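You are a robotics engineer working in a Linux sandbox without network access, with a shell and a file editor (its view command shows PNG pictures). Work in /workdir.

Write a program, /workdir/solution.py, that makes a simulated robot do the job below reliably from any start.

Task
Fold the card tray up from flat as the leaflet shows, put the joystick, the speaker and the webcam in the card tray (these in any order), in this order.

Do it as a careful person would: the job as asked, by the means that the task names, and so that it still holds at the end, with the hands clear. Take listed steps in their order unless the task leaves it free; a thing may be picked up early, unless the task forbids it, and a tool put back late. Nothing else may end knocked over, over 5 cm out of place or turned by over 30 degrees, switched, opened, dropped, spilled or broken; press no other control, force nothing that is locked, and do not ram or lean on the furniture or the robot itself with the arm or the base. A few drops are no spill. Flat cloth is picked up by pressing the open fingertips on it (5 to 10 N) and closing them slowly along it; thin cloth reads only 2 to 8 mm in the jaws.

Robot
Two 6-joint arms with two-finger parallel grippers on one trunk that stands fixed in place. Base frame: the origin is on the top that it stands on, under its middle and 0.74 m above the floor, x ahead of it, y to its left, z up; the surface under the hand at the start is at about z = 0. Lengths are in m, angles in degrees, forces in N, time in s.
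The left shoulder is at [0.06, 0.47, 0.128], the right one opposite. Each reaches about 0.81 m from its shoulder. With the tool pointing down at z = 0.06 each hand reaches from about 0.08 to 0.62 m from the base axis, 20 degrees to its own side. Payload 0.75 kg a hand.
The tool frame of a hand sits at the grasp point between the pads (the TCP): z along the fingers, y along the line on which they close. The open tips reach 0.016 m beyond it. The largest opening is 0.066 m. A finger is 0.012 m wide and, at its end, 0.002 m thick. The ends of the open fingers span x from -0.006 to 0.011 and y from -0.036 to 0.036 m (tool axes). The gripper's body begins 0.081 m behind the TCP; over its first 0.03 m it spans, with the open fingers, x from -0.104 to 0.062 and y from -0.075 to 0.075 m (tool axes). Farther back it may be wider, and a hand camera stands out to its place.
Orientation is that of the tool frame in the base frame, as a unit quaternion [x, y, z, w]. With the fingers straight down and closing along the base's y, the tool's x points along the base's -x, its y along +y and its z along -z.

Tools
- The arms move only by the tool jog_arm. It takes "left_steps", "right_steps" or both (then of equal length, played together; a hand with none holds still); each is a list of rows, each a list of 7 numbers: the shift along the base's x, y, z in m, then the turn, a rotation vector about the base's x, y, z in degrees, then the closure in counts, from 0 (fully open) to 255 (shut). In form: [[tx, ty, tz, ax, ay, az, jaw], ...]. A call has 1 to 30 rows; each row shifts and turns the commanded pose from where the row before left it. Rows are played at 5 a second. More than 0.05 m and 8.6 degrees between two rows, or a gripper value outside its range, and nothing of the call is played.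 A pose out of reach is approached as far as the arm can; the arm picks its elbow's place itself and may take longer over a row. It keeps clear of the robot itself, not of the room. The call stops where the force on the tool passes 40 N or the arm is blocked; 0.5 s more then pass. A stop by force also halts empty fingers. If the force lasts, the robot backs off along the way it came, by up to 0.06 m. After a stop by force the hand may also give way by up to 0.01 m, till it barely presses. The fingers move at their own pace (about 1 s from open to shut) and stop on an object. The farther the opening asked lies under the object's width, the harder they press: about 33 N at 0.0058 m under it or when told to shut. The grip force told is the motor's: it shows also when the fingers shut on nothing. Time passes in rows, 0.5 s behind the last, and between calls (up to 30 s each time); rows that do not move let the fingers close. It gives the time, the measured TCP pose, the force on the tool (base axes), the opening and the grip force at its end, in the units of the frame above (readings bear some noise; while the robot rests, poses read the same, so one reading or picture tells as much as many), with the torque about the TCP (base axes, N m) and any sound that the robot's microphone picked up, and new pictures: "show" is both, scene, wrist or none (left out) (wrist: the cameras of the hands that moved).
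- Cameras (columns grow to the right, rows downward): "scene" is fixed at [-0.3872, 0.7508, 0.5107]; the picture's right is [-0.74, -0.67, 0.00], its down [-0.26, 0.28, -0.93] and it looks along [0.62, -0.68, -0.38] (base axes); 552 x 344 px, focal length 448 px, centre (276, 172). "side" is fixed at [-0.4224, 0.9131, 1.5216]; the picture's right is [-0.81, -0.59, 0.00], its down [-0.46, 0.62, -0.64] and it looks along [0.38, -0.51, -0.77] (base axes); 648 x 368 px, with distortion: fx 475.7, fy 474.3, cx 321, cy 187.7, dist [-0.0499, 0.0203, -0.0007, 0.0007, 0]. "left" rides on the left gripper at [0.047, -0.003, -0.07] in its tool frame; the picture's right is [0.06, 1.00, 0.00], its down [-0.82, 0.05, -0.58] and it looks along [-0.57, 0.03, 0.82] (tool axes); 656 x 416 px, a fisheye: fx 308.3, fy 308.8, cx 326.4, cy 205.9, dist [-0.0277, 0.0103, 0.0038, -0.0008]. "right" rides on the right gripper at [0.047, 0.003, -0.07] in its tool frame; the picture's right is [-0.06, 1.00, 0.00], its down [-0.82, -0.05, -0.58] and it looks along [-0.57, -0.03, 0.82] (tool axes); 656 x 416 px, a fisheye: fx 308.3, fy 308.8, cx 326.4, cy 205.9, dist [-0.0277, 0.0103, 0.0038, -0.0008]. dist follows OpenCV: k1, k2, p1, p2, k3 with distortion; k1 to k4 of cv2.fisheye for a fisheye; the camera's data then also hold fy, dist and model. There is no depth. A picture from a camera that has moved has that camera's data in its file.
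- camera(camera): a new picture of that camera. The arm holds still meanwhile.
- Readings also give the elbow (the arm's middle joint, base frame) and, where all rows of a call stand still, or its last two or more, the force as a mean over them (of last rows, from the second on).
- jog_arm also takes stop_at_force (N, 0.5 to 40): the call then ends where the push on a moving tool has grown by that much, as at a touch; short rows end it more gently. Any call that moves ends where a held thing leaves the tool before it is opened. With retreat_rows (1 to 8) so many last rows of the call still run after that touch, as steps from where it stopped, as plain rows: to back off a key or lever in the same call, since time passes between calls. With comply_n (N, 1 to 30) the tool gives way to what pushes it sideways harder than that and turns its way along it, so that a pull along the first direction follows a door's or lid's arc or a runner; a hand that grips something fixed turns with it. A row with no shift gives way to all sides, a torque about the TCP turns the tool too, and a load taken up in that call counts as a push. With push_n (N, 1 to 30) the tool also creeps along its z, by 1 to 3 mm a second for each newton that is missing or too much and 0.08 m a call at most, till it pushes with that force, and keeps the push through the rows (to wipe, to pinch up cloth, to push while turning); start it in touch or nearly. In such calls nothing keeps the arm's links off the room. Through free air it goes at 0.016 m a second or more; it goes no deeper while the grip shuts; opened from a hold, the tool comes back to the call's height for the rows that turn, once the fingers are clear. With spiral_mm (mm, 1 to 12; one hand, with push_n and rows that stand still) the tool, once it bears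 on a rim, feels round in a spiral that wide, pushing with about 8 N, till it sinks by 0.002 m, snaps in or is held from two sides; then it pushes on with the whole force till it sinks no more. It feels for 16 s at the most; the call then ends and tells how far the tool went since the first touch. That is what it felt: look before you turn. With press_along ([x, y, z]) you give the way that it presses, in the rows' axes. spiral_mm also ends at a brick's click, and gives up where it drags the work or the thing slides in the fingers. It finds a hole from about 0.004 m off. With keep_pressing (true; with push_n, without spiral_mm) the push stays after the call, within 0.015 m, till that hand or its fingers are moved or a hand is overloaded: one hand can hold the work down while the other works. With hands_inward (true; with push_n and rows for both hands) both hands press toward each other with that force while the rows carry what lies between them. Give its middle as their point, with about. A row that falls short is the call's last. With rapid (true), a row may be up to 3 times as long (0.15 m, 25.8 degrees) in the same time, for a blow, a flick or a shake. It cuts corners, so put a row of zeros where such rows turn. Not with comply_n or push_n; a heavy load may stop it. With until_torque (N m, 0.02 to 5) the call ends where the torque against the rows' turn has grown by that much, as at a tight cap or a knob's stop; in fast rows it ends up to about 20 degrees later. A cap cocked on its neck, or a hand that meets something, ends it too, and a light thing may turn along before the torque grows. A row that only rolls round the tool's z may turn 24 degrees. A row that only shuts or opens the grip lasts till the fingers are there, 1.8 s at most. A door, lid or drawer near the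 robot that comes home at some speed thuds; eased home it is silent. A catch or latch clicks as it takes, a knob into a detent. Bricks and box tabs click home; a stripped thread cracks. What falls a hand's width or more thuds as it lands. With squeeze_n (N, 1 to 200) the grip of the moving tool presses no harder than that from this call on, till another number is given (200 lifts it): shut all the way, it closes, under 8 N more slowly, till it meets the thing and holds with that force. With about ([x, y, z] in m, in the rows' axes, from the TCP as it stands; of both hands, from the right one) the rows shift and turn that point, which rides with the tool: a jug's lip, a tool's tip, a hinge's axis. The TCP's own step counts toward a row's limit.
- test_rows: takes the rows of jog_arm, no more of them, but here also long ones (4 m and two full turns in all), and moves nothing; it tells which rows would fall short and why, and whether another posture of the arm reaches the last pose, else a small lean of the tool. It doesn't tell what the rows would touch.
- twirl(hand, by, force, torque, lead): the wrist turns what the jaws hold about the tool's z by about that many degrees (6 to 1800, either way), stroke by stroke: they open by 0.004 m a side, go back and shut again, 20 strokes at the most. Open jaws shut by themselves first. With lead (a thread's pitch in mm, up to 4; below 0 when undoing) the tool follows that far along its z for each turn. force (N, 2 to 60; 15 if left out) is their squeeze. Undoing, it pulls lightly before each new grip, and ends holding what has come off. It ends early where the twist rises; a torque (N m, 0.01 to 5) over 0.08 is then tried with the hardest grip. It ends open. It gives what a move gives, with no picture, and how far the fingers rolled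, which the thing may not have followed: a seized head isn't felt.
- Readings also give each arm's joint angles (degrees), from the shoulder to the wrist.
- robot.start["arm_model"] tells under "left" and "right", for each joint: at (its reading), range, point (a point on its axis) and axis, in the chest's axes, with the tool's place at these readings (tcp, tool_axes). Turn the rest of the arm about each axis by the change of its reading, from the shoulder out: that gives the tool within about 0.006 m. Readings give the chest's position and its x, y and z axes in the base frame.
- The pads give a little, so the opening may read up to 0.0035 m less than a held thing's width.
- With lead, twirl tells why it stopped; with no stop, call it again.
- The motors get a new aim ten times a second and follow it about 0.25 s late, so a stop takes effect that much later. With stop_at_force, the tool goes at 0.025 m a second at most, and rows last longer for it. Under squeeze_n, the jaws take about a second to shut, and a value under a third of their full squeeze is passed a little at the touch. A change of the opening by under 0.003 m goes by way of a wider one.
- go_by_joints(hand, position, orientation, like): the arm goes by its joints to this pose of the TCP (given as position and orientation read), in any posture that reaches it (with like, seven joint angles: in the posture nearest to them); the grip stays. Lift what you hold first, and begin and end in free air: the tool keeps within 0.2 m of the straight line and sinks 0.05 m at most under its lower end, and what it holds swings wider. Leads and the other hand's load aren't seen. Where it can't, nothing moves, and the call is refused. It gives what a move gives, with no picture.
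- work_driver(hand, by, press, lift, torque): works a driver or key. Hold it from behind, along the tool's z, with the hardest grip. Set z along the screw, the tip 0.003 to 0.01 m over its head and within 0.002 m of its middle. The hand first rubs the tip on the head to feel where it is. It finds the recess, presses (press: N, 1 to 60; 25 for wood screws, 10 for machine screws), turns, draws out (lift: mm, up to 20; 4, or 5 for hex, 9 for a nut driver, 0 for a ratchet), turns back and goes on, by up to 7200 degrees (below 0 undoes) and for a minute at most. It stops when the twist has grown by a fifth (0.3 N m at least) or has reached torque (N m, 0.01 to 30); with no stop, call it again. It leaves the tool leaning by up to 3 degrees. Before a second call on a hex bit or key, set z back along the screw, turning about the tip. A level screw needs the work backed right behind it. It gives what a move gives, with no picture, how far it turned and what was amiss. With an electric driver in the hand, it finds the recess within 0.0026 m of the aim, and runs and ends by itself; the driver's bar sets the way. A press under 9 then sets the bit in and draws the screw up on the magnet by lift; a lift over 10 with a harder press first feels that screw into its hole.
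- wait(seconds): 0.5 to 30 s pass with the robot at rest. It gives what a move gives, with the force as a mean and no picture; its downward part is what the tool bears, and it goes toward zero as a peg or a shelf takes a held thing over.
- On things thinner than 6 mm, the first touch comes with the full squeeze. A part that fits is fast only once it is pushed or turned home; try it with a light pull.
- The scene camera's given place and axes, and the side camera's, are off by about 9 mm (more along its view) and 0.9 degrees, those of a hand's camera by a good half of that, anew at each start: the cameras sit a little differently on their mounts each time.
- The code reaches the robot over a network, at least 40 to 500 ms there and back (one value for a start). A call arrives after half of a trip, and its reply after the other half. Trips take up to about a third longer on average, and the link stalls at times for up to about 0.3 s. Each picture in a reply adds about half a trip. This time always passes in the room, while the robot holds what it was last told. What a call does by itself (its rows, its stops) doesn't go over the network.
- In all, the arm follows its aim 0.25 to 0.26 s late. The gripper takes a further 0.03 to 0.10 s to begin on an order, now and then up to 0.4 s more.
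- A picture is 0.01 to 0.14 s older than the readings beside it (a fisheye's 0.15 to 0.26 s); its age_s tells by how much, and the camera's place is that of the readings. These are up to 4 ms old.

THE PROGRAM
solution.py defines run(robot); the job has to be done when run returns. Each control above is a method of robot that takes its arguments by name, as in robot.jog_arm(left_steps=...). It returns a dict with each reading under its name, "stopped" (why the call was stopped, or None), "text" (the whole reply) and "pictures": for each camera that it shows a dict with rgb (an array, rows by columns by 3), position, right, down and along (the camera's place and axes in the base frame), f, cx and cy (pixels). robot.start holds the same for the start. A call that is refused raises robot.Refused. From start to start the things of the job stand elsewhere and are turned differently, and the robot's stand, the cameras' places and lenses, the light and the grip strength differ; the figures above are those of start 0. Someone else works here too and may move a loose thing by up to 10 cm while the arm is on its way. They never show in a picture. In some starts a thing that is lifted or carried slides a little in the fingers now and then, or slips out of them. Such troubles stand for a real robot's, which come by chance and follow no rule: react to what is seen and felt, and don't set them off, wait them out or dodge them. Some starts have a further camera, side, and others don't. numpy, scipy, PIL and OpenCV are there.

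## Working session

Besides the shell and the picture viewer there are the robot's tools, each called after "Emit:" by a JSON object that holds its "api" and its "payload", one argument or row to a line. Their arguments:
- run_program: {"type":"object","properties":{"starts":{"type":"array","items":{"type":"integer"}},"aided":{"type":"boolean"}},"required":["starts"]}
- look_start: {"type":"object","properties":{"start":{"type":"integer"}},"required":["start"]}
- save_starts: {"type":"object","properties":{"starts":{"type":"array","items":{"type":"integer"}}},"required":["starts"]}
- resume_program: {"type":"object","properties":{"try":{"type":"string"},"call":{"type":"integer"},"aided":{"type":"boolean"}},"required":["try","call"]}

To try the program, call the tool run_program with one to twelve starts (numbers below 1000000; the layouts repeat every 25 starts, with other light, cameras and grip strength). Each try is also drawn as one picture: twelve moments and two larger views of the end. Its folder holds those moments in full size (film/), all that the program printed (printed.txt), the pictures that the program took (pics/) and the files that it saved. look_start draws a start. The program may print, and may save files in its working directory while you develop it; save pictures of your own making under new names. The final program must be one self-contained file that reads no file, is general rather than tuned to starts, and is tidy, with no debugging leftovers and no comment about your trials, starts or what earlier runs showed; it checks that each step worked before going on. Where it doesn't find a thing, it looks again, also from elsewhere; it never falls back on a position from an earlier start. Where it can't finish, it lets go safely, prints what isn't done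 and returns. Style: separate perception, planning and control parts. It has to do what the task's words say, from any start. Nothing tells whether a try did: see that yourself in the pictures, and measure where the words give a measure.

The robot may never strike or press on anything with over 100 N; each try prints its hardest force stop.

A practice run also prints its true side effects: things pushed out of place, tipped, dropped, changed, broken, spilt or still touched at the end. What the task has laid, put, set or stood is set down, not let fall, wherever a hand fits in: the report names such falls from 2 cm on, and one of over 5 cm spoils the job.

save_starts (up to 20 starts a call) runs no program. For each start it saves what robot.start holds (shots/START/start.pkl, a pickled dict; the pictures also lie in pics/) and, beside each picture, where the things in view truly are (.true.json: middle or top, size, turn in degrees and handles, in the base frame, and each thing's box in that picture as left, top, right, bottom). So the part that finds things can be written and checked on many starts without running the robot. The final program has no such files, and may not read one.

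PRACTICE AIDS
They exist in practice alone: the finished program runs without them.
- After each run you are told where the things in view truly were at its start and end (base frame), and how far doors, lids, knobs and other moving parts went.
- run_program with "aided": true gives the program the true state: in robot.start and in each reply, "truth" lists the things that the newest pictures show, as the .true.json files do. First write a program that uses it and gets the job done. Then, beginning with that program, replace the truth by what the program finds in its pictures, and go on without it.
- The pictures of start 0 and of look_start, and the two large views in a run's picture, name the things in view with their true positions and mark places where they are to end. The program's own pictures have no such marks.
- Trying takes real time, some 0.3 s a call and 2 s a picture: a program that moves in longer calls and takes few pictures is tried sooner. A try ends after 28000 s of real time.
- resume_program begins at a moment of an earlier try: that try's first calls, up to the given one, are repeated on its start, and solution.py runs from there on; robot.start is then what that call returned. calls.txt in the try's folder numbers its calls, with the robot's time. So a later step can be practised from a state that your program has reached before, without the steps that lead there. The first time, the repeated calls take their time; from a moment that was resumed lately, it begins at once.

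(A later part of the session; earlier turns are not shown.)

Emit:
{"api": "run_program", "payload": {
  "starts": [12,5,22],
  "aided": true
}}

```text
start 12: the program ran to its end; ended at 321 s after 123 calls; force stops 1, the hardest at 40 N; side effects: kit tray is still touched; picture: runs/022_start12/film.png
truly, at the start (base frame, m): card tray middle [0.182, 0.06, 0.001], turned -87.0 degrees; joystick middle [0.115, -0.256, 0.02], turned -65.0 degrees; card tray inside top [0.186, 0.06, 0.002], turned -87.0 degrees; speaker middle [0.173, -0.229, 0.014], turned -65.0 degrees; webcam middle [0.234, -0.2, 0.018], turned -65.0 degrees; purple plug middle [0.536, 0.501, 0.007], turned 90.0 degrees; purple plug middle [0.536, 0.559, 0.007], turned 90.0 degrees; purple lead middle [0.648, 0.53, 0.003]; kit parts tray middle [0.169, -0.231, 0.006], turned -65.0 degrees; white plug middle [0.536, 0.733, 0.007], turned 90.0 degrees; folding leaflet middle [0.422, 0.121, 0.133], turned -92.0 degrees; yellow lead middle [0.648, 0.646, 0.003]; wiring chart middle [0.286, 0.82, 0.133], turned 90.0 degrees; card tray left back ear middle [0.263, 0.187, 0.001], turned to 0.0 degrees (shut 90.0, open 0.0); card tray left inner wall middle [0.172, 0.23, 0.001], turned to 0.0 degrees (shut 90.0, open 0.0); white plug middle [0.536, 0.791, 0.007], turned 90.0 degrees
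truly, at the end (base frame, m): card tray middle [0.21, 0.061, 0.001], turned -94.0 degrees; joystick middle [0.115, -0.256, 0.02], turned -65.0 degrees; card tray inside top [0.214, 0.061, 0.002], turned -94.0 degrees; speaker middle [0.173, -0.229, 0.014], turned -65.0 degrees; webcam middle [0.234, -0.2, 0.018], turned -65.0 degrees; card tray left back ear middle [0.258, 0.162, 0.026], turned to 70.0 degrees (shut 90.0, open 0.0); card tray left front ear middle [0.177, 0.161, 0.026], turned to 82.3 degrees (shut 90.0, open 0.0); card tray left outer wall middle [0.218, 0.181, 0.001], turned to 0.4 degrees (shut 90.0, open 0.0); card tray right inner wall middle [0.203, -0.055, 0.063], turned to 42.2 degrees (shut 90.0, open 0.0); card tray left wall top middle [0.219, 0.206, 0.001], turned to -0.0 degrees (shut 90.0, open 0.0); card tray back wall middle [0.279, 0.057, 0.024], turned to 82.5 degrees (shut 90.0, open 0.0); card tray right wall top middle [0.203, -0.065, 0.04], turned to 23.4 degrees (shut 90.0, open 0.0); card tray front wall middle [0.142, 0.066, 0.024], turned to 83.5 degrees (shut 90.0, open 0.0); card tray left inner wall middle [0.221, 0.232, 0.002], turned to -0.0 degrees (shut 90.0, open 0.0); card tray right back ear middle [0.245, -0.037, 0.027], turned to 84.1 degrees (shut 90.0, open 0.0); card tray right front ear middle [0.165, -0.031, 0.026], turned to 86.8 degrees (shut 90.0, open 0.0)
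truly, parts that move: card tray left back ear turns from 90 (shut) to 0 (open) degrees: 0 at the start, -22.1 to 146.7 on the way, 70 at the end; card tray left inner wall turns from 90 (shut) to 0 (open) degrees: 0 at the start, 0 to 0 on the way, -0 at the end; card tray left wall top turns from 90 (shut) to 0 (open) degrees: 0 at the start, -0.1 to 0 on the way, -0 at the end; card tray left outer wall turns from 90 (shut) to 0 (open) degrees: 0 at the start, 0 to 0.7 on the way, 0.4 at the end; card tray left front ear turns from 90 (shut) to 0 (open) degrees: 0 at the start, -14.4 to 141.3 on the way, 82.3 at the end; card tray right inner wall turns from 90 (shut) to 0 (open) degrees: 0 at the start, -0.1 to 81.2 on the way, 42.2 at the end; card tray right wall top turns from 90 (shut) to 0 (open) degrees: 0 at the start, -0.1 to 47.1 on the way, 23.4 at the end; card tray right outer wall turns from 90 (shut) to 0 (open) degrees: 0 at the start, -0.2 to 93.1 on the way, 51.7 at the end

start 5: the program ran to its end; ended at 271 s after 116 calls; force stops 0; side effects: none; picture: runs/022_start5/film.png
truly, at the start (base frame, m): card tray middle [0.165, 0.062, 0.001], turned -90.0 degrees; joystick middle [0.184, -0.221, 0.02], turned 136.0 degrees; card tray inside top [0.169, 0.062, 0.002], turned -90.0 degrees; speaker middle [0.139, -0.267, 0.014], turned 136.0 degrees; webcam middle [0.092, -0.316, 0.018], turned 136.0 degrees; card tray right back ear middle [0.253, -0.06, 0.001], turned to 0.0 degrees (shut 90.0, open 0.0); folding leaflet middle [0.425, 0.086, 0.133], turned -97.0 degrees; card tray back wall middle [0.255, 0.062, 0.001], turned to 0.0 degrees (shut 90.0, open 0.0); card tray right outer wall middle [0.165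, -0.057, 0.001], turned to 0.0 degrees (shut 90.0, open 0.0); card tray right wall top middle [0.165, -0.083, 0.001], turned to 0.0 degrees (shut 90.0, open 0.0); card tray right inner wall middle [0.165, -0.109, 0.001], turned to 0.0 degrees (shut 90.0, open 0.0); card tray left back ear middle [0.253, 0.184, 0.001], turned to 0.0 degrees (shut 90.0, open 0.0); card tray right front ear middle [0.077, -0.06, 0.001], turned to 0.0 degrees (shut 90.0, open 0.0); card tray front wall middle [0.075, 0.062, 0.001], turned to 0.0 degrees (shut 90.0, open 0.0); card tray left outer wall middle [0.165, 0.181, 0.001], turned to 0.0 degrees (shut 90.0, open 0.0); card tray left wall top middle [0.165, 0.207, 0.001], turned to 0.0 degrees (shut 90.0, open 0.0)
truly, at the end (base frame, m): card tray middle [0.202, -0.001, 0.001], turned -90.0 degrees; joystick middle [0.184, -0.221, 0.02], turned 136.0 degrees; card tray inside top [0.206, -0.001, 0.002], turned -90.0 degrees; speaker middle [0.139, -0.267, 0.014], turned 136.0 degrees; webcam middle [0.092, -0.316, 0.018], turned 136.0 degrees; card tray left front ear middle [0.164, 0.092, 0.025], turned to 90.5 degrees (shut 90.0, open 0.0); card tray left back ear middle [0.246, 0.104, 0.027], turned to 65.0 degrees (shut 90.0, open 0.0); card tray left outer wall middle [0.202, 0.118, 0.001], turned to 0.4 degrees (shut 90.0, open 0.0); card tray left wall top middle [0.202, 0.144, 0.001], turned to 0.0 degrees (shut 90.0, open 0.0); card tray front wall middle [0.135, -0.001, 0.025], turned to 86.1 degrees (shut 90.0, open 0.0); card tray back wall middle [0.273, -0.001, 0.024], turned to 79.8 degrees (shut 90.0, open 0.0); card tray left inner wall middle [0.202, 0.169, 0.002], turned to -0.0 degrees (shut 90.0, open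 0.0); card tray right inner wall middle [0.203, -0.125, 0.061], turned to 54.4 degrees (shut 90.0, open 0.0); card tray right back ear middle [0.244, -0.099, 0.028], turned to 80.8 degrees (shut 90.0, open 0.0); card tray right front ear middle [0.164, -0.097, 0.025], turned to 85.5 degrees (shut 90.0, open 0.0); card tray right wall top middle [0.203, -0.131, 0.037], turned to 8.6 degrees (shut 90.0, open 0.0)
truly, parts that move: card tray right back ear turns from 90 (shut) to 0 (open) degrees: 0 at the start, -19.7 to 144.3 on the way, 80.8 at the end; card tray back wall turns from 90 (shut) to 0 (open) degrees: 0 at the start, 0 to 146 on the way, 79.8 at the end; card tray right outer wall turns from 90 (shut) to 0 (open) degrees: 0 at the start, -0.2 to 91.6 on the way, 49.8 at the end; card tray right wall top turns from 90 (shut) to 0 (open) degrees: 0 at the start, 0 to 21.7 on the way, 8.6 at the end; card tray right inner wall turns from 90 (shut) to 0 (open) degrees: 0 at the start, 0 to 105.5 on the way, 54.4 at the end; card tray left back ear turns from 90 (shut) to 0 (open) degrees: 0 at the start, -19.7 to 136.2 on the way, 65 at the end; card tray right front ear turns from 90 (shut) to 0 (open) degrees: 0 at the start, -71.9 to 151.6 on the way, 85.5 at the end; card tray front wall turns from 90 (shut) to 0 (open) degrees: 0 at the start, 0 to 160.9 on the way, 86.1 at the end

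start 22: the program ran to its end; ended at 69 s after 90 calls; force stops 0; side effects: none; picture: runs/022_start22/film.png
truly, at the start (base frame, m): card tray middle [0.149, 0.066, 0.001], turned -90.0 degrees; joystick middle [0.215, -0.236, 0.02], turned -115.0 degrees; card tray inside top [0.153, 0.066, 0.002], turned -90.0 degrees; speaker middle [0.273, -0.263, 0.014], turned -115.0 degrees; webcam middle [0.335, -0.291, 0.018], turned -115.0 degrees; purple plug middle [0.536, 0.501, 0.007], turned 90.0 degrees; purple plug middle [0.536, 0.559, 0.007], turned 90.0 degrees; purple lead middle [0.648, 0.53, 0.003]; kit parts tray middle [0.27, -0.261, 0.006], turned -115.0 degrees; folding leaflet middle [0.367, 0.124, 0.133], turned -88.0 degrees; yellow lead middle [0.648, 0.646, 0.003]; card tray left back ear middle [0.237, 0.188, 0.001], turned to 0.0 degrees (shut 90.0, open 0.0); wiring chart middle [0.286, 0.82, 0.133], turned 90.0 degrees; card tray left inner wall middle [0.149, 0.237, 0.001], turned to 0.0 degrees (shut 90.0, open 0.0); card tray right back ear middle [0.236, -0.057, 0.001], turned to 0.0 degrees (shut 90.0, open 0.0); card tray right inner wall middle [0.148, -0.105, 0.001], turned to 0.0 degrees (shut 90.0, open 0.0)
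truly, at the end (base frame, m): card tray middle [0.149, 0.066, 0.001], turned -90.0 degrees; joystick middle [0.215, -0.236, 0.02], turned -115.0 degrees; card tray inside top [0.153, 0.066, 0.002], turned -90.0 degrees; speaker middle [0.273, -0.263, 0.014], turned -115.0 degrees; webcam middle [0.335, -0.291, 0.018], turned -115.0 degrees; card tray right wall top middle [0.148, -0.079, 0.001], turned to 0.0 degrees (shut 90.0, open 0.0); card tray right inner wall middle [0.148, -0.105, 0.001], turned to 0.0 degrees (shut 90.0, open 0.0); card tray right outer wall middle [0.148, -0.053, 0.001], turned to 0.0 degrees (shut 90.0, open 0.0); card tray right front ear middle [0.06, -0.056, 0.001], turned to 0.0 degrees (shut 90.0, open 0.0); card tray right back ear middle [0.236, -0.057, 0.001], turned to 0.0 degrees (shut 90.0, open 0.0); card tray front wall middle [0.059, 0.066, 0.001], turned to 0.0 degrees (shut 90.0, open 0.0); card tray back wall middle [0.238, 0.066, 0.001], turned to 0.0 degrees (shut 90.0, open 0.0); kit parts tray middle [0.27, -0.261, 0.006], turned -115.0 degrees; card tray left inner wall middle [0.149, 0.237, 0.001], turned to 0.0 degrees (shut 90.0, open 0.0); card tray left back ear middle [0.237, 0.188, 0.001], turned to 0.0 degrees (shut 90.0, open 0.0); card tray left wall top middle [0.149, 0.211, 0.001], turned to 0.0 degrees (shut 90.0, open 0.0)
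truly, parts that move: card tray left back ear turns from 90 (shut) to 0 (open) degrees: 0 at the start, 0 to 0 on the way, 0 at the end; card tray left inner wall turns from 90 (shut) to 0 (open) degrees: 0 at the start, 0 to 0 on the way, 0 at the end; card tray right back ear turns from 90 (shut) to 0 (open) degrees: 0 at the start, 0 to 0 on the way, 0 at the end; card tray right inner wall turns from 90 (shut) to 0 (open) degrees: 0 at the start, 0 to 0 on the way, 0 at the end; card tray left wall top turns from 90 (shut) to 0 (open) degrees: 0 at the start, 0 to 0 on the way, 0 at the end; card tray left outer wall turns from 90 (shut) to 0 (open) degrees: 0 at the start, 0 to 0 on the way, 0 at the end; card tray left front ear turns from 90 (shut) to 0 (open) degrees: 0 at the start, 0 to 0 on the way, 0 at the end; card tray right wall top turns from 90 (shut) to 0 (open) degrees: 0 at the start, 0 to 0 on the way, 0 at the end
```

```bash
cd /workdir && for s in 12 5 22; do tail -n +14 runs/022_start$s/log.txt | grep -v "tip \|over\|held" | cut -c1-270 | tr -s ' '; done
```

```text
lift wA 62.2 g5 mini 1.0 w 55.2 wB 58.8 g8 at 1.1 alone 1.2 top 0.9 w 48.7 -> (181 60 1 y3 t0) 
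lift wA 62.2 g6 mini 6.3 w 61.9 wB 61.6 g8 at 6.5 alone 6.5 top 34.5 w 51.6 -> (179 58 1 y2 t0) b=14
102 free l e[0 -2 0] F[0 0 -6] w45 g0 (179 58 1 y2 t0) b=87 lb=-9 rb=-9
110 shift l e[-6 -2 0] F[-2 -7 8] w60 g0 (203 124 1 y0 t0) b=86 lb=-9 rb=-9
lift wA 61.6 g5 mini 5.3 w 61.4 wB 63.2 g8 at 5.9 alone 6.1 top 42.8 w 59.0 -> (203 123 1 y0 t0) f=18 b~86 lb=-9 rb=-9
163 free l e[2 2 -2] F[1 2 -5] w45 g0 (203 123 1 y-1 t0) f=85 b=86 lb~-9 rb=-9
175 ear50 l e[3 1 3] F[5 -2 -3] w30 g1 (203 122 1 y-1 t0) f=85 b=87 lb=47 rb=-9
178 ear147 l e[2 3 -1] F[-4 5 1] w30 g0 (203 122 1 y-1 t0) f=85 b=80 lb=145 rb=-9
188 free l e[3 1 0] F[-1 2 -6] w30 g0 (203 121 1 y-1 t0) f=85 b=80 lb=86 rb=-8
192 ear50 l e[2 0 1] F[-4 4 1] w30 g0 (203 121 1 y-1 t0) f=85 b=80 lf=51 lb=86 rb=-8
195 ear147 l e[4 -1 -2] F[-2 5 1] w30 g0 (203 121 1 y-1 t0) f=82 b=80 lf=141 lb=102 rb=-8
204 free l e[3 0 -2] F[1 2 -4] w30 g0 (205 120 1 y-2 t0) f=82 b=77 lf=83 lb=69 rb=-8
216 ear50 r e[3 -1 -1] F[-1 -7 1] w30 g0 (206 119 1 y-1 t0) f=82 b=81 lf=83 lb=69 rb=50
219 ear147 r e[-1 -1 0] F[-5 -8 2] w30 g0 (206 119 1 y-1 t0) f=82 b=80 lf=83 lb=69 rb=142
228 free r e[-2 -2 -3] F[1 0 -5] w30 g0 (206 119 1 y-1 t0) f=82 b=79 lf=83 lb=69 rb=84
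233 ear50 r e[-2 0 2] F[-4 -7 0] w30 g0 (206 119 1 y-1 t0) f=83 b=79 lf=83 lb=69 rf=48 rb=84
236 ear147 r e[0 -1 0] F[-2 -9 2] w30 g0 (206 119 1 y-1 t0) f=80 b=79 lf=83 lb=69 rf=147 rb=91
245 free r e[0 -2 -3] F[0 0 -5] w30 g0 (206 119 1 y-1 t0) f=79 b=77 lf=83 lb=69 rf=87 rb=68
flap w 62.6 top 36.8 w 56.0 (215 124 1 y-3 t0) f~80 b=78 lf=83 lb=69 rf=87 rb=73 ri=7
flap w 60.1 top 46.0 w 56.2 (216 128 1 y-4 t0) f~80 b=80 lf=83 lb=69 rf=87 rb=84 ri=16
292 start r e[2 0 2] F[-2 -7 2] w0 g19 (216 128 1 y-4 t0) f=83 b=80 lf=83 lb=69 rf=87 rb=84 ri=16
294 a30 r e[0 0 -3] F[1 -2 -6] w0 g20 (216 128 1 y-4 t0) f=83 b=80 lf=83 lb=69 rf=87 rb=84 ro=12 rt=9 ri=32
297 a75 r e[1 -1 0] F[-3 -9 -1] w0 g20 (216 128 1 y-4 t0) f=83 b=80 lf=83 lb=69 rf=87 rb=84 ro=64 rt=9 ri=30
299 b30 r e[2 1 1] F[-4 -11 1] w0 g19 (216 128 1 y-4 t0) f=83 b=80 lf=83 lb=70 rf=95 rb=94 ro=91 rt=12 ri=34
301 b75 r e[2 3 3] F[0 0 5] w0 g19 (216 128 1 y-4 t0) f=82 b=80 lf=83 lb=70 rf=112 rb=106 ro=93 rt=46 ri=45
305 open r e[0 4 3] F[-2 -7 2] w46 g0 (211 85 1 y-3 t0) f=84 b=82 lf=82 lb=70 rf=89 rb=89 ro=88 rt=47 ri=81
307 down r e[0 0 -2] F[-1 -2 2] w29 g0 (210 62 1 y-4 t0) f=84 b=82 lf=82 lb=70 rf=87 rb=85 ro=53 rt=23 ri=43
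308 down2 r e[1 0 -2] F[2 8 1] w14 g0 (210 62 1 y-4 t0) f=84 b=82 lf=82 lb=70 rf=87 rb=84 ro=52 rt=23 ri=42
310 clamp r e[1 -1 -6] F[2 12 -1] w0 g21 (210 62 1 y-4 t0) f=84 b=82 lf=82 lb=70 rf=87 rb=84 ro=52 rt=23 ri=42
312 free r e[1 1 -7] F[0 0 -4] w26 g0 (210 62 1 y-4 t0) f=84 b=82 lf=82 lb=70 rf=87 rb=84 ro=52 rt=23 ri=42
line 794, in run line 953, in run line 833, in shift line 820, in go line 681, in move <run_path>.Failure: stopped in row 3 (left hand): the force on the tool passed its limit at 40 N (the readings are from [] (210 61 1 y-4 t0) f=84 b=82 lf=82 lb=70 rf=87 rb=84 ro~52 r
lift wA 63.9 g9 mini 5.6 w 63.3 wB 56.5 g11 at 6.2 alone 6.5 top 36.3 w 51.1 -> (163 61 1 y-2 t0) b=14
69 free l e[-1 0 -3] F[-1 -1 -5] w45 g0 (162 61 1 y-2 t0) b=86 lb=-7 rb=-7
77 shift l e[-9 -2 0] F[0 -8 5] w60 g0 (204 121 1 y-1 t0) b=86 lb=-7 rb=-7
lift wA 64.2 g5 mini 0.0 w 54.3 wB 60.5 g12 at 0.7 alone 0.7 top 0.6 w 48.5 -> (205 122 1 y-1 t0) b~86 lb=-7 rb=-7
lift wA 62.5 g7 mini 5.2 w 62.0 wB 62.5 g13 at 5.8 alone 6.1 top 38.8 w 52.4 -> (207 120 1 y-1 t0) f=16 b~86 lb=-7 rb=-7
146 free l e[-1 0 0] F[1 0 -5] w45 g0 (208 120 1 y-1 t0) f=94 b=86 lf=-37 lb=-7 rf=-37 rb=-7
157 ear50 l e[2 0 1] F[6 0 -3] w30 g0 (208 119 1 y-1 t0) f=94 b=86 lf=-37 lb=48 rf=-37 rb=-7
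159 ear135 l e[1 0 0] F[-3 4 1] w30 g0 (208 118 1 y-1 t0) f=94 b=84 lf=-37 lb=135 rf=-37 rb=-7
168 free l e[1 1 1] F[0 0 -5] w30 g0 (207 118 1 y-1 t0) f=94 b=84 lf=-37 lb=80 rf=-37 rb=-7
173 ear50 l e[1 0 2] F[-4 4 2] w30 g0 (207 118 1 y-1 t0) f=92 b=84 lf=50 lb=80 rf=-37 rb=-7
175 ear155 l e[2 1 1] F[4 -2 -1] w29 g0 (207 118 1 y-1 t0) f=84 b=84 lf=155 lb=94 rf=-37 rb=-7
184 free l e[1 0 1] F[0 -1 -4] w29 g0 (210 117 1 y-3 t0) f=84 b=75 lf=92 lb=64 rf=-36 rb=-7
195 ear50 r e[1 2 3] F[-1 -8 1] w30 g0 (211 117 1 y-3 t0) f=84 b=84 lf=92 lb=64 rf=-36 rb=52
198 ear147 r e[-2 0 2] F[-5 -8 2] w30 g0 (211 117 1 y-3 t0) f=84 b=81 lf=92 lb=64 rf=-36 rb=143
204 free r e[-1 1 -2] F[0 0 -6] w30 g0 (211 117 1 y-3 t0) f=84 b=80 lf=92 lb=64 rf=-36 rb=82
208 ear50 r e[-2 2 2] F[-4 -6 2] w30 g0 (211 117 1 y-3 t0) f=86 b=80 lf=92 lb=64 rf=50 rb=82
210 ear147 r e[-1 1 2] F[-1 -9 1] w30 g0 (211 117 1 y-3 t0) f=84 b=80 lf=92 lb=64 rf=151 rb=93
216 free r e[0 1 -2] F[0 0 -4] w30 g0 (211 117 1 y-3 t0) f=82 b=74 lf=92 lb=64 rf=86 rb=65
flap w 62.7 top 40.3 w 59.0 (211 119 1 y-3 t0) f=87 b~74 lf=91 lb=64 rf=86 rb=65 ri=10
243 start r e[0 1 2] F[-2 -2 2] w0 g24 (211 119 1 y-3 t0) f=87 b=73 lf=91 lb=64 rf=86 rb=65 ri=10
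244 a30 r e[0 -2 -4] F[2 -2 -6] w0 g24 (211 119 1 y-3 t0) f=87 b=73 lf=91 lb=64 rf=86 rb=65 ro=9 rt=10 ri=24
247 a75 r e[0 -2 0] F[-2 -8 0] w0 g24 (211 119 1 y-3 t0) f=87 b=73 lf=91 lb=64 rf=87 rb=80 ro=62 rt=9 ri=24
249 b30 r e[0 -1 1] F[-3 -10 0] w0 g24 (211 119 1 y-3 t0) f=87 b=73 lf=91 lb=64 rf=90 rb=92 ro=91 rt=11 ri=26
251 b75 r e[0 0 4] F[0 -1 6] w0 g24 (211 119 1 y-3 t0) f=86 b=76 lf=91 lb=64 rf=113 rb=95 ro=92 rt=20 ri=67
255 open r e[0 1 3] F[-2 -10 2] w46 g0 (209 70 1 y-3 t0) f=86 b=79 lf=91 lb=64 rf=90 rb=89 ro=89 rt=20 ri=106
256 down r e[0 -1 0] F[0 2 2] w29 g0 (208 52 1 y-3 t0) f=86 b=80 lf=91 lb=64 rf=87 rb=82 ro=50 rt=9 ri=55
257 down2 r e[1 0 0] F[2 6 0] w14 g0 (208 52 1 y-3 t0) f=86 b=80 lf=91 lb=64 rf=86 rb=82 ro=50 rt=9 ri=55
259 clamp r e[1 -2 -5] F[4 12 -2] w0 g0 (208 52 1 y-3 t0) f=86 b=80 lf=91 lb=64 rf=86 rb=82 ro=50 rt=9 ri=55
261 free r e[2 -1 -8] F[0 2 -4] w26 g0 (208 52 1 y-3 t0) f=86 b=80 lf=91 lb=64 rf=86 rb=82 ro=50 rt=9 ri=55
270 shift l e[12 15 -1] F[-1 26 24] w60 g0 (202 0 1 y0 t0) f=86 b=80 lf=90 lb=65 rf=86 rb=81 ro~50 rt=9 ri=54
line 794, in run line 953, in run line 833, in shift line 826, in park line 681, in move <run_path>.Failure: a pose is out of reach ['left hand out of reach, approached as far as the arm can: row 3 (row 3: the arm would meet the other arm; short by 0.016 m and 0.0 degre
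left tilt 3: -150:135 -125:- -100:- -75:5 -50:65 -25:75 0:75 25:75 50:65 75:0 100:0 125:- 150:-
left tilt 32: -150:- -125:15 -100:55 -75:75 -50:80 -25:75 0:75 25:65 50:30 75:- 100:- 125:- 150:-
left tilt 38: -150:- -125:15 -100:65 -75:75 -50:80 -25:75 0:70 25:60 50:30 75:25 100:25 125:25 150:25
right tilt 3: -150:- -125:- -100:5 -75:0 -50:65 -25:75 0:75 25:75 50:65 75:5 100:- 125:- 150:135
right tilt 32: -150:- -125:- -100:- -75:- -50:30 -25:65 0:75 25:75 50:80 75:75 100:55 125:15 150:-
right tilt 38: -150:25 -125:25 -100:25 -75:25 -50:30 -25:60 0:70 25:75 50:80 75:75 100:65 125:20 150:-
every row is in reach
```

```bash
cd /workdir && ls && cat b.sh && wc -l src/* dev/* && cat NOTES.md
```

```text
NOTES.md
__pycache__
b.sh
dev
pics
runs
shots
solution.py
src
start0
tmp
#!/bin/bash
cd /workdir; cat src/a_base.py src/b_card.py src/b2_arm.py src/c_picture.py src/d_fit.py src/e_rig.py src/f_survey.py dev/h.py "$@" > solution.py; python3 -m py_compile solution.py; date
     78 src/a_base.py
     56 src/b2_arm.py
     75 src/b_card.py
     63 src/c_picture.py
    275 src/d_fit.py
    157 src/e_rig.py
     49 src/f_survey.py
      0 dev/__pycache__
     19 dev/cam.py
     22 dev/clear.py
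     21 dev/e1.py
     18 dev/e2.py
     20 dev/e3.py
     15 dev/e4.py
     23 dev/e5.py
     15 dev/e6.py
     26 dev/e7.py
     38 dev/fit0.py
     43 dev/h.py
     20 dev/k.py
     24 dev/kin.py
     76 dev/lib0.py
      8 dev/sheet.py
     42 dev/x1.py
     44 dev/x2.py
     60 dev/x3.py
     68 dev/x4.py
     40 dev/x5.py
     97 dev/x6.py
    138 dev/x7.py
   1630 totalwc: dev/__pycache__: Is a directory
```

```bash
cd /workdir && cat src/a_base* src/b_card* src/b2_arm* src/c_picture*
```

```text
import copy
from dataclasses import dataclass, field

import cv2
import numpy as np
from scipy.optimize import least_squares
from scipy.spatial.transform import Rotation

MM = 0.001
HANDS = ('left', 'right')
SIGN = {'left': 1, 'right': -1}
X, Y, Z = np.eye(3)


class Failure(Exception):
    """A step of the job could not be done."""


# ---------------------------------------------------------------------------
# Geometry
# ---------------------------------------------------------------------------

def unit(v):
    v = np.asarray(v, float)
    return v / np.linalg.norm(v)


def rotvec_matrix(v):
    return cv2.Rodrigues(np.asarray(v, float))[0]


def matrix_rotvec(R):
    return Rotation.from_matrix(R).as_rotvec()


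def turn(axis, degrees):
    return rotvec_matrix(np.asarray(axis, float) * np.radians(degrees))


def pose(R=None, p=(0, 0, 0)):
    T = np.eye(4)
    T[:3, :3] = np.eye(3) if R is None else R
    T[:3, 3] = p
    return T


def inverse(T):
    return pose(T[:3, :3].T, -T[:3, :3].T @ T[:3, 3])


def apply(T, points):
    return np.asarray(points, float) @ T[:3, :3].T + T[:3, 3]


def twist(x):
    """Pose from a shift and a rotation vector."""
    return pose(rotvec_matrix(x[3:]), x[:3])


def untwist(T):
    return np.r_[T[:3, 3], matrix_rotvec(T[:3, :3])]


def planar(x, y, yaw):
    return pose(rotvec_matrix(Z * yaw), (x, y, 0))


def hinge(point, axis, degrees):
    R = turn(axis, degrees)
    return pose(R, point - R @ point)


def tool_axes(along, closing):
    """Orientation of a tool whose fingers point along one way and close along another."""
    z = unit(along)
    y = unit(closing - z * np.dot(closing, z))
    return np.column_stack([np.cross(y, z), y, z])


# ---------------------------------------------------------------------------
# The card blank. Its frame: origin on the table under the middle of the floor,
# x from the front wall to the back wall, y from the right end to the left end.
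# ---------------------------------------------------------------------------

THICKNESS = 1.5 * MM
HALF_WIDTH = 66.0 * MM      # creases of the long walls
HALF_LENGTH = 95.8 * MM     # creases of the end walls
EAR_CREASE = 93.4 * MM
WALL_HEIGHT = 47.2 * MM
FLAP_EDGE = 193.4 * MM

CREASES = ('front', 'back', 'left front', 'left back', 'right front', 'right back',
           'left outer', 'left top', 'left inner', 'right outer', 'right top', 'right inner')
CREASE = {name: i for i, name in enumerate(CREASES)}


class Panel:
    """A stiff part of the blank: its outline when flat (mm) and the crease it turns about."""

    def __init__(self, name, outline, parent=None, point=(0, 0), axis=X):
        self.name, self.parent, self.axis = name, parent, np.asarray(axis, float)
        self.point = np.array([point[0] * MM, point[1] * MM, THICKNESS / 2])
        corners = np.array(outline, float) * MM
        if cv2.contourArea(np.float32(outline), True) < 0:
            corners = corners[::-1]
        rim, marks, normals = [], [], []
        for a, b in zip(corners, np.roll(corners, -1, axis=0)):
            length = np.linalg.norm(b - a)
            n = max(1, round(length / (5 * MM)))
            rim += [a + (b - a) * k / n for k in range(n)]
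            if length > 10 * MM:
                marks += [a + (b - a) * (k + 0.5) / n for k in range(n)]
                normals += [np.array([b[1] - a[1], a[0] - b[0]]) / length] * n
        self.rim, self.marks = (np.c_[v, np.full(len(v), THICKNESS / 2)] for v in (rim, marks))
        self.normals = np.c_[normals, np.zeros(len(normals))]


def blank_panels():
    def strip(sy, near, far, near_half, far_half):
        return [(-near_half, sy * near), (near_half, sy * near), (far_half, sy * far), (-far_half, sy * far)]

    panels = [Panel('floor', strip(1, -95.8, 95.8, 66, 66))]
    ear = [(68.7, 93.4), (111.7, 93.4), (109.3, 130), (96, 155), (72, 155), (68.7, 151.5)]
    for wall, sx in (('front', -1), ('back', 1)):
        outline = [(sx * 66, -93.4), (sx * 113.2, -93.4), (sx * 113.2, 93.4), (sx * 66, 93.4)]
        panels.append(Panel(wall, outline, 'floor', (sx * 66, 0), -sx * Y))
        for end, sy in SIGN.items():
            outline = [(sx * x, sy * y) for x, y in ear]
            panels.append(Panel(f'{end} {wall}', outline, wall, (0, sy * 93.4), sy * X))
    for end, sy in SIGN.items():
        parent = 'floor'
        for part, near, far, halves in (('outer', 95.8, 142.7, (66.7, 66.7)),
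                                        ('top', 142.7, 147.4, (64, 63.8)),
                                        ('inner', 147.4, 193.4, (63.8, 61))):
            name = f'{end} {part}'
            panels.append(Panel(name, strip(sy, near, far, *halves), parent, (0, sy * near), sy * X))
            parent = name
    return panels


PANELS = blank_panels()
CARRIED = {panel.name: [index] for index, panel in enumerate(PANELS)}
for _panel in PANELS[:0:-1]:
    CARRIED[_panel.parent] += CARRIED[_panel.name]


def panel_poses(angles):
    """Where each panel is, in the card's frame, with the creases bent by these angles."""
    poses = {'floor': np.eye(4)}
    for panel in PANELS[1:]:
        poses[panel.name] = poses[panel.parent] @ hinge(panel.point, panel.axis, angles[CREASE[panel.name]])
    return poses


# ---------------------------------------------------------------------------
# The arms: waist, shoulder, elbow, forearm roll, wrist pitch, wrist roll
# ---------------------------------------------------------------------------

UPPER_ARM = np.array([0.06, 0, 0.3])
FOREARM = 0.3
WRIST_TO_TCP = 0.2
JOINT_RANGE = np.radians([[-175, -104, 2, -175, -105, -175], [175, 70, 178, 175, 126, 175]])
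FULL_OPENING = 0.066
TIP = np.array([3.5 * MM, 0, 15.6 * MM])    # middle of the end of the shut fingers, in the tool frame
TIP_HALF_WIDTH = 5 * MM


def forward(shoulder, q):
    """Tool pose and Jacobian at these joint angles."""
    waist = rotvec_matrix(Z * q[0])
    upper = waist @ rotvec_matrix(Y * q[1])
    fore = upper @ rotvec_matrix(Y * (q[2] - np.pi / 2))
    rolled = fore @ rotvec_matrix(X * q[3])
    pitched = rolled @ rotvec_matrix(Y * q[4])
    flange = pitched @ rotvec_matrix(X * q[5])
    elbow = shoulder + upper @ UPPER_ARM
    wrist = elbow + fore[:, 0] * FOREARM
    tcp = wrist + flange[:, 0] * WRIST_TO_TCP
    axes = np.array([Z, waist[:, 1], waist[:, 1], fore[:, 0], rolled[:, 1], flange[:, 0]])
    levers = tcp - np.array([shoulder, shoulder, elbow, wrist, wrist, wrist])
    R = np.column_stack([-flange[:, 2], flange[:, 1], flange[:, 0]])
    return pose(R, tcp), np.hstack([np.cross(axes, levers), axes]).T


def pose_error(goal, T):
    return np.r_[goal[:3, 3] - T[:3, 3], matrix_rotvec(goal[:3, :3] @ T[:3, :3].T)]


def solve_joints(shoulder, goal, q):
    """The joint angles near q that put the tool at the goal."""
    for _ in range(40):
        T, J = forward(shoulder, q)
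        error = pose_error(goal, T)
        if np.abs(error).max() < 1e-5:
            return q
        step = np.linalg.solve(J.T @ J + 1e-6 * np.eye(6), J.T @ error)
        q = q + step * min(1, 0.4 / np.abs(step).max())
    raise Failure('a pose is out of reach')


def fingertip(side=0, opening=0.0):
    """The end of one finger's inner face (side +1 or -1 along the tool's y), in the tool frame."""
    return TIP + Y * side * opening / 2


def tool_at(point, R, tip=TIP):
    """The tool pose that puts a point of the tool at a place."""
    return pose(R, np.asarray(point, float) - R @ tip)


# ---------------------------------------------------------------------------
# Perception: pictures
# ---------------------------------------------------------------------------

class Picture:
    """A picture with its lens. Camera axes: x to the right, y down, z along the view."""

    def __init__(self, data):
        self.rgb = cv2.GaussianBlur(np.asarray(data['rgb'], np.float32), (0, 0), 0.7)
        self.height, self.width = self.rgb.shape[:2]
        self.focal = np.array([data['f'], data.get('fy', data['f'])], float)
        self.centre = np.array([data['cx'], data['cy']], float)
        self.dist = np.array(data.get('dist', np.zeros(5)), float)
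        self.fisheye = data.get('model') == 'fisheye'
        u, _, vt = np.linalg.svd(np.column_stack([data['right'], data['down'], data['along']]))
        self.told_pose = pose(u @ vt, data['position'])
        red, green, blue = np.moveaxis(self.rgb, -1, 0)
        self.brightness = self.rgb.max(axis=-1)
        self.yellowness = 1 - (2 * blue + 8) / (red + green + 8)
        self.yellowness[green < 0.55 * red] = 0

    def project(self, points):
        x, y, z = np.moveaxis(np.asarray(points, float), -1, 0)
        k = self.dist
        if self.fisheye:
            r = np.hypot(x, y) + 1e-12
            t = np.minimum(np.arctan2(r, z), 1.7)
            t2 = t * t
            scale = t * (1 + t2 * (k[0] + t2 * (k[1] + t2 * (k[2] + t2 * k[3])))) / r
            x, y = x * scale, y * scale
        else:
            x, y = x / np.maximum(z, 1e-3), y / np.maximum(z, 1e-3)
            r2 = np.minimum(x * x + y * y, 2.0)
            scale = 1 + r2 * (k[0] + r2 * (k[1] + r2 * k[4]))
            x, y = (x * scale + 2 * k[2] * x * y + k[3] * (r2 + 2 * x * x),
                    y * scale + k[2] * (r2 + 2 * y * y) + 2 * k[3] * x * y)
        return np.stack([x, y], axis=-1) * self.focal + self.centre

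    def rays(self, pixels):
        """Unit directions through pixels of a fisheye."""
        xy = (np.asarray(pixels, float) - self.centre) / self.focal
        bent = np.linalg.norm(xy, axis=-1, keepdims=True) + 1e-12
        t, k = bent, self.dist
        for _ in range(8):
            t2 = t * t
            t = bent / (1 + t2 * (k[0] + t2 * (k[1] + t2 * (k[2] + t2 * k[3]))))
        return np.concatenate([xy / bent * np.sin(t), np.cos(t)], axis=-1)

    def shows(self, pixels, margin=3):
        u, v = np.moveaxis(pixels, -1, 0)
        inside = (u > margin) & (v > margin) & (u < self.width - 1 - margin) & (v < self.height - 1 - margin)
        if self.fisheye:
            inside &= np.linalg.norm(pixels - self.centre, axis=-1) < 0.49 * self.width - margin
        return inside

    @staticmethod
    def sample(image, pixels):
        pixels = np.float32(pixels)
        grid = pixels if pixels.ndim == 3 else pixels[:, None]
        values = cv2.remap(image, grid[..., 0], grid[..., 1], cv2.INTER_LINEAR, borderMode=cv2.BORDER_REPLICATE)
        return values if pixels.ndim == 3 else values[:, 0]
```

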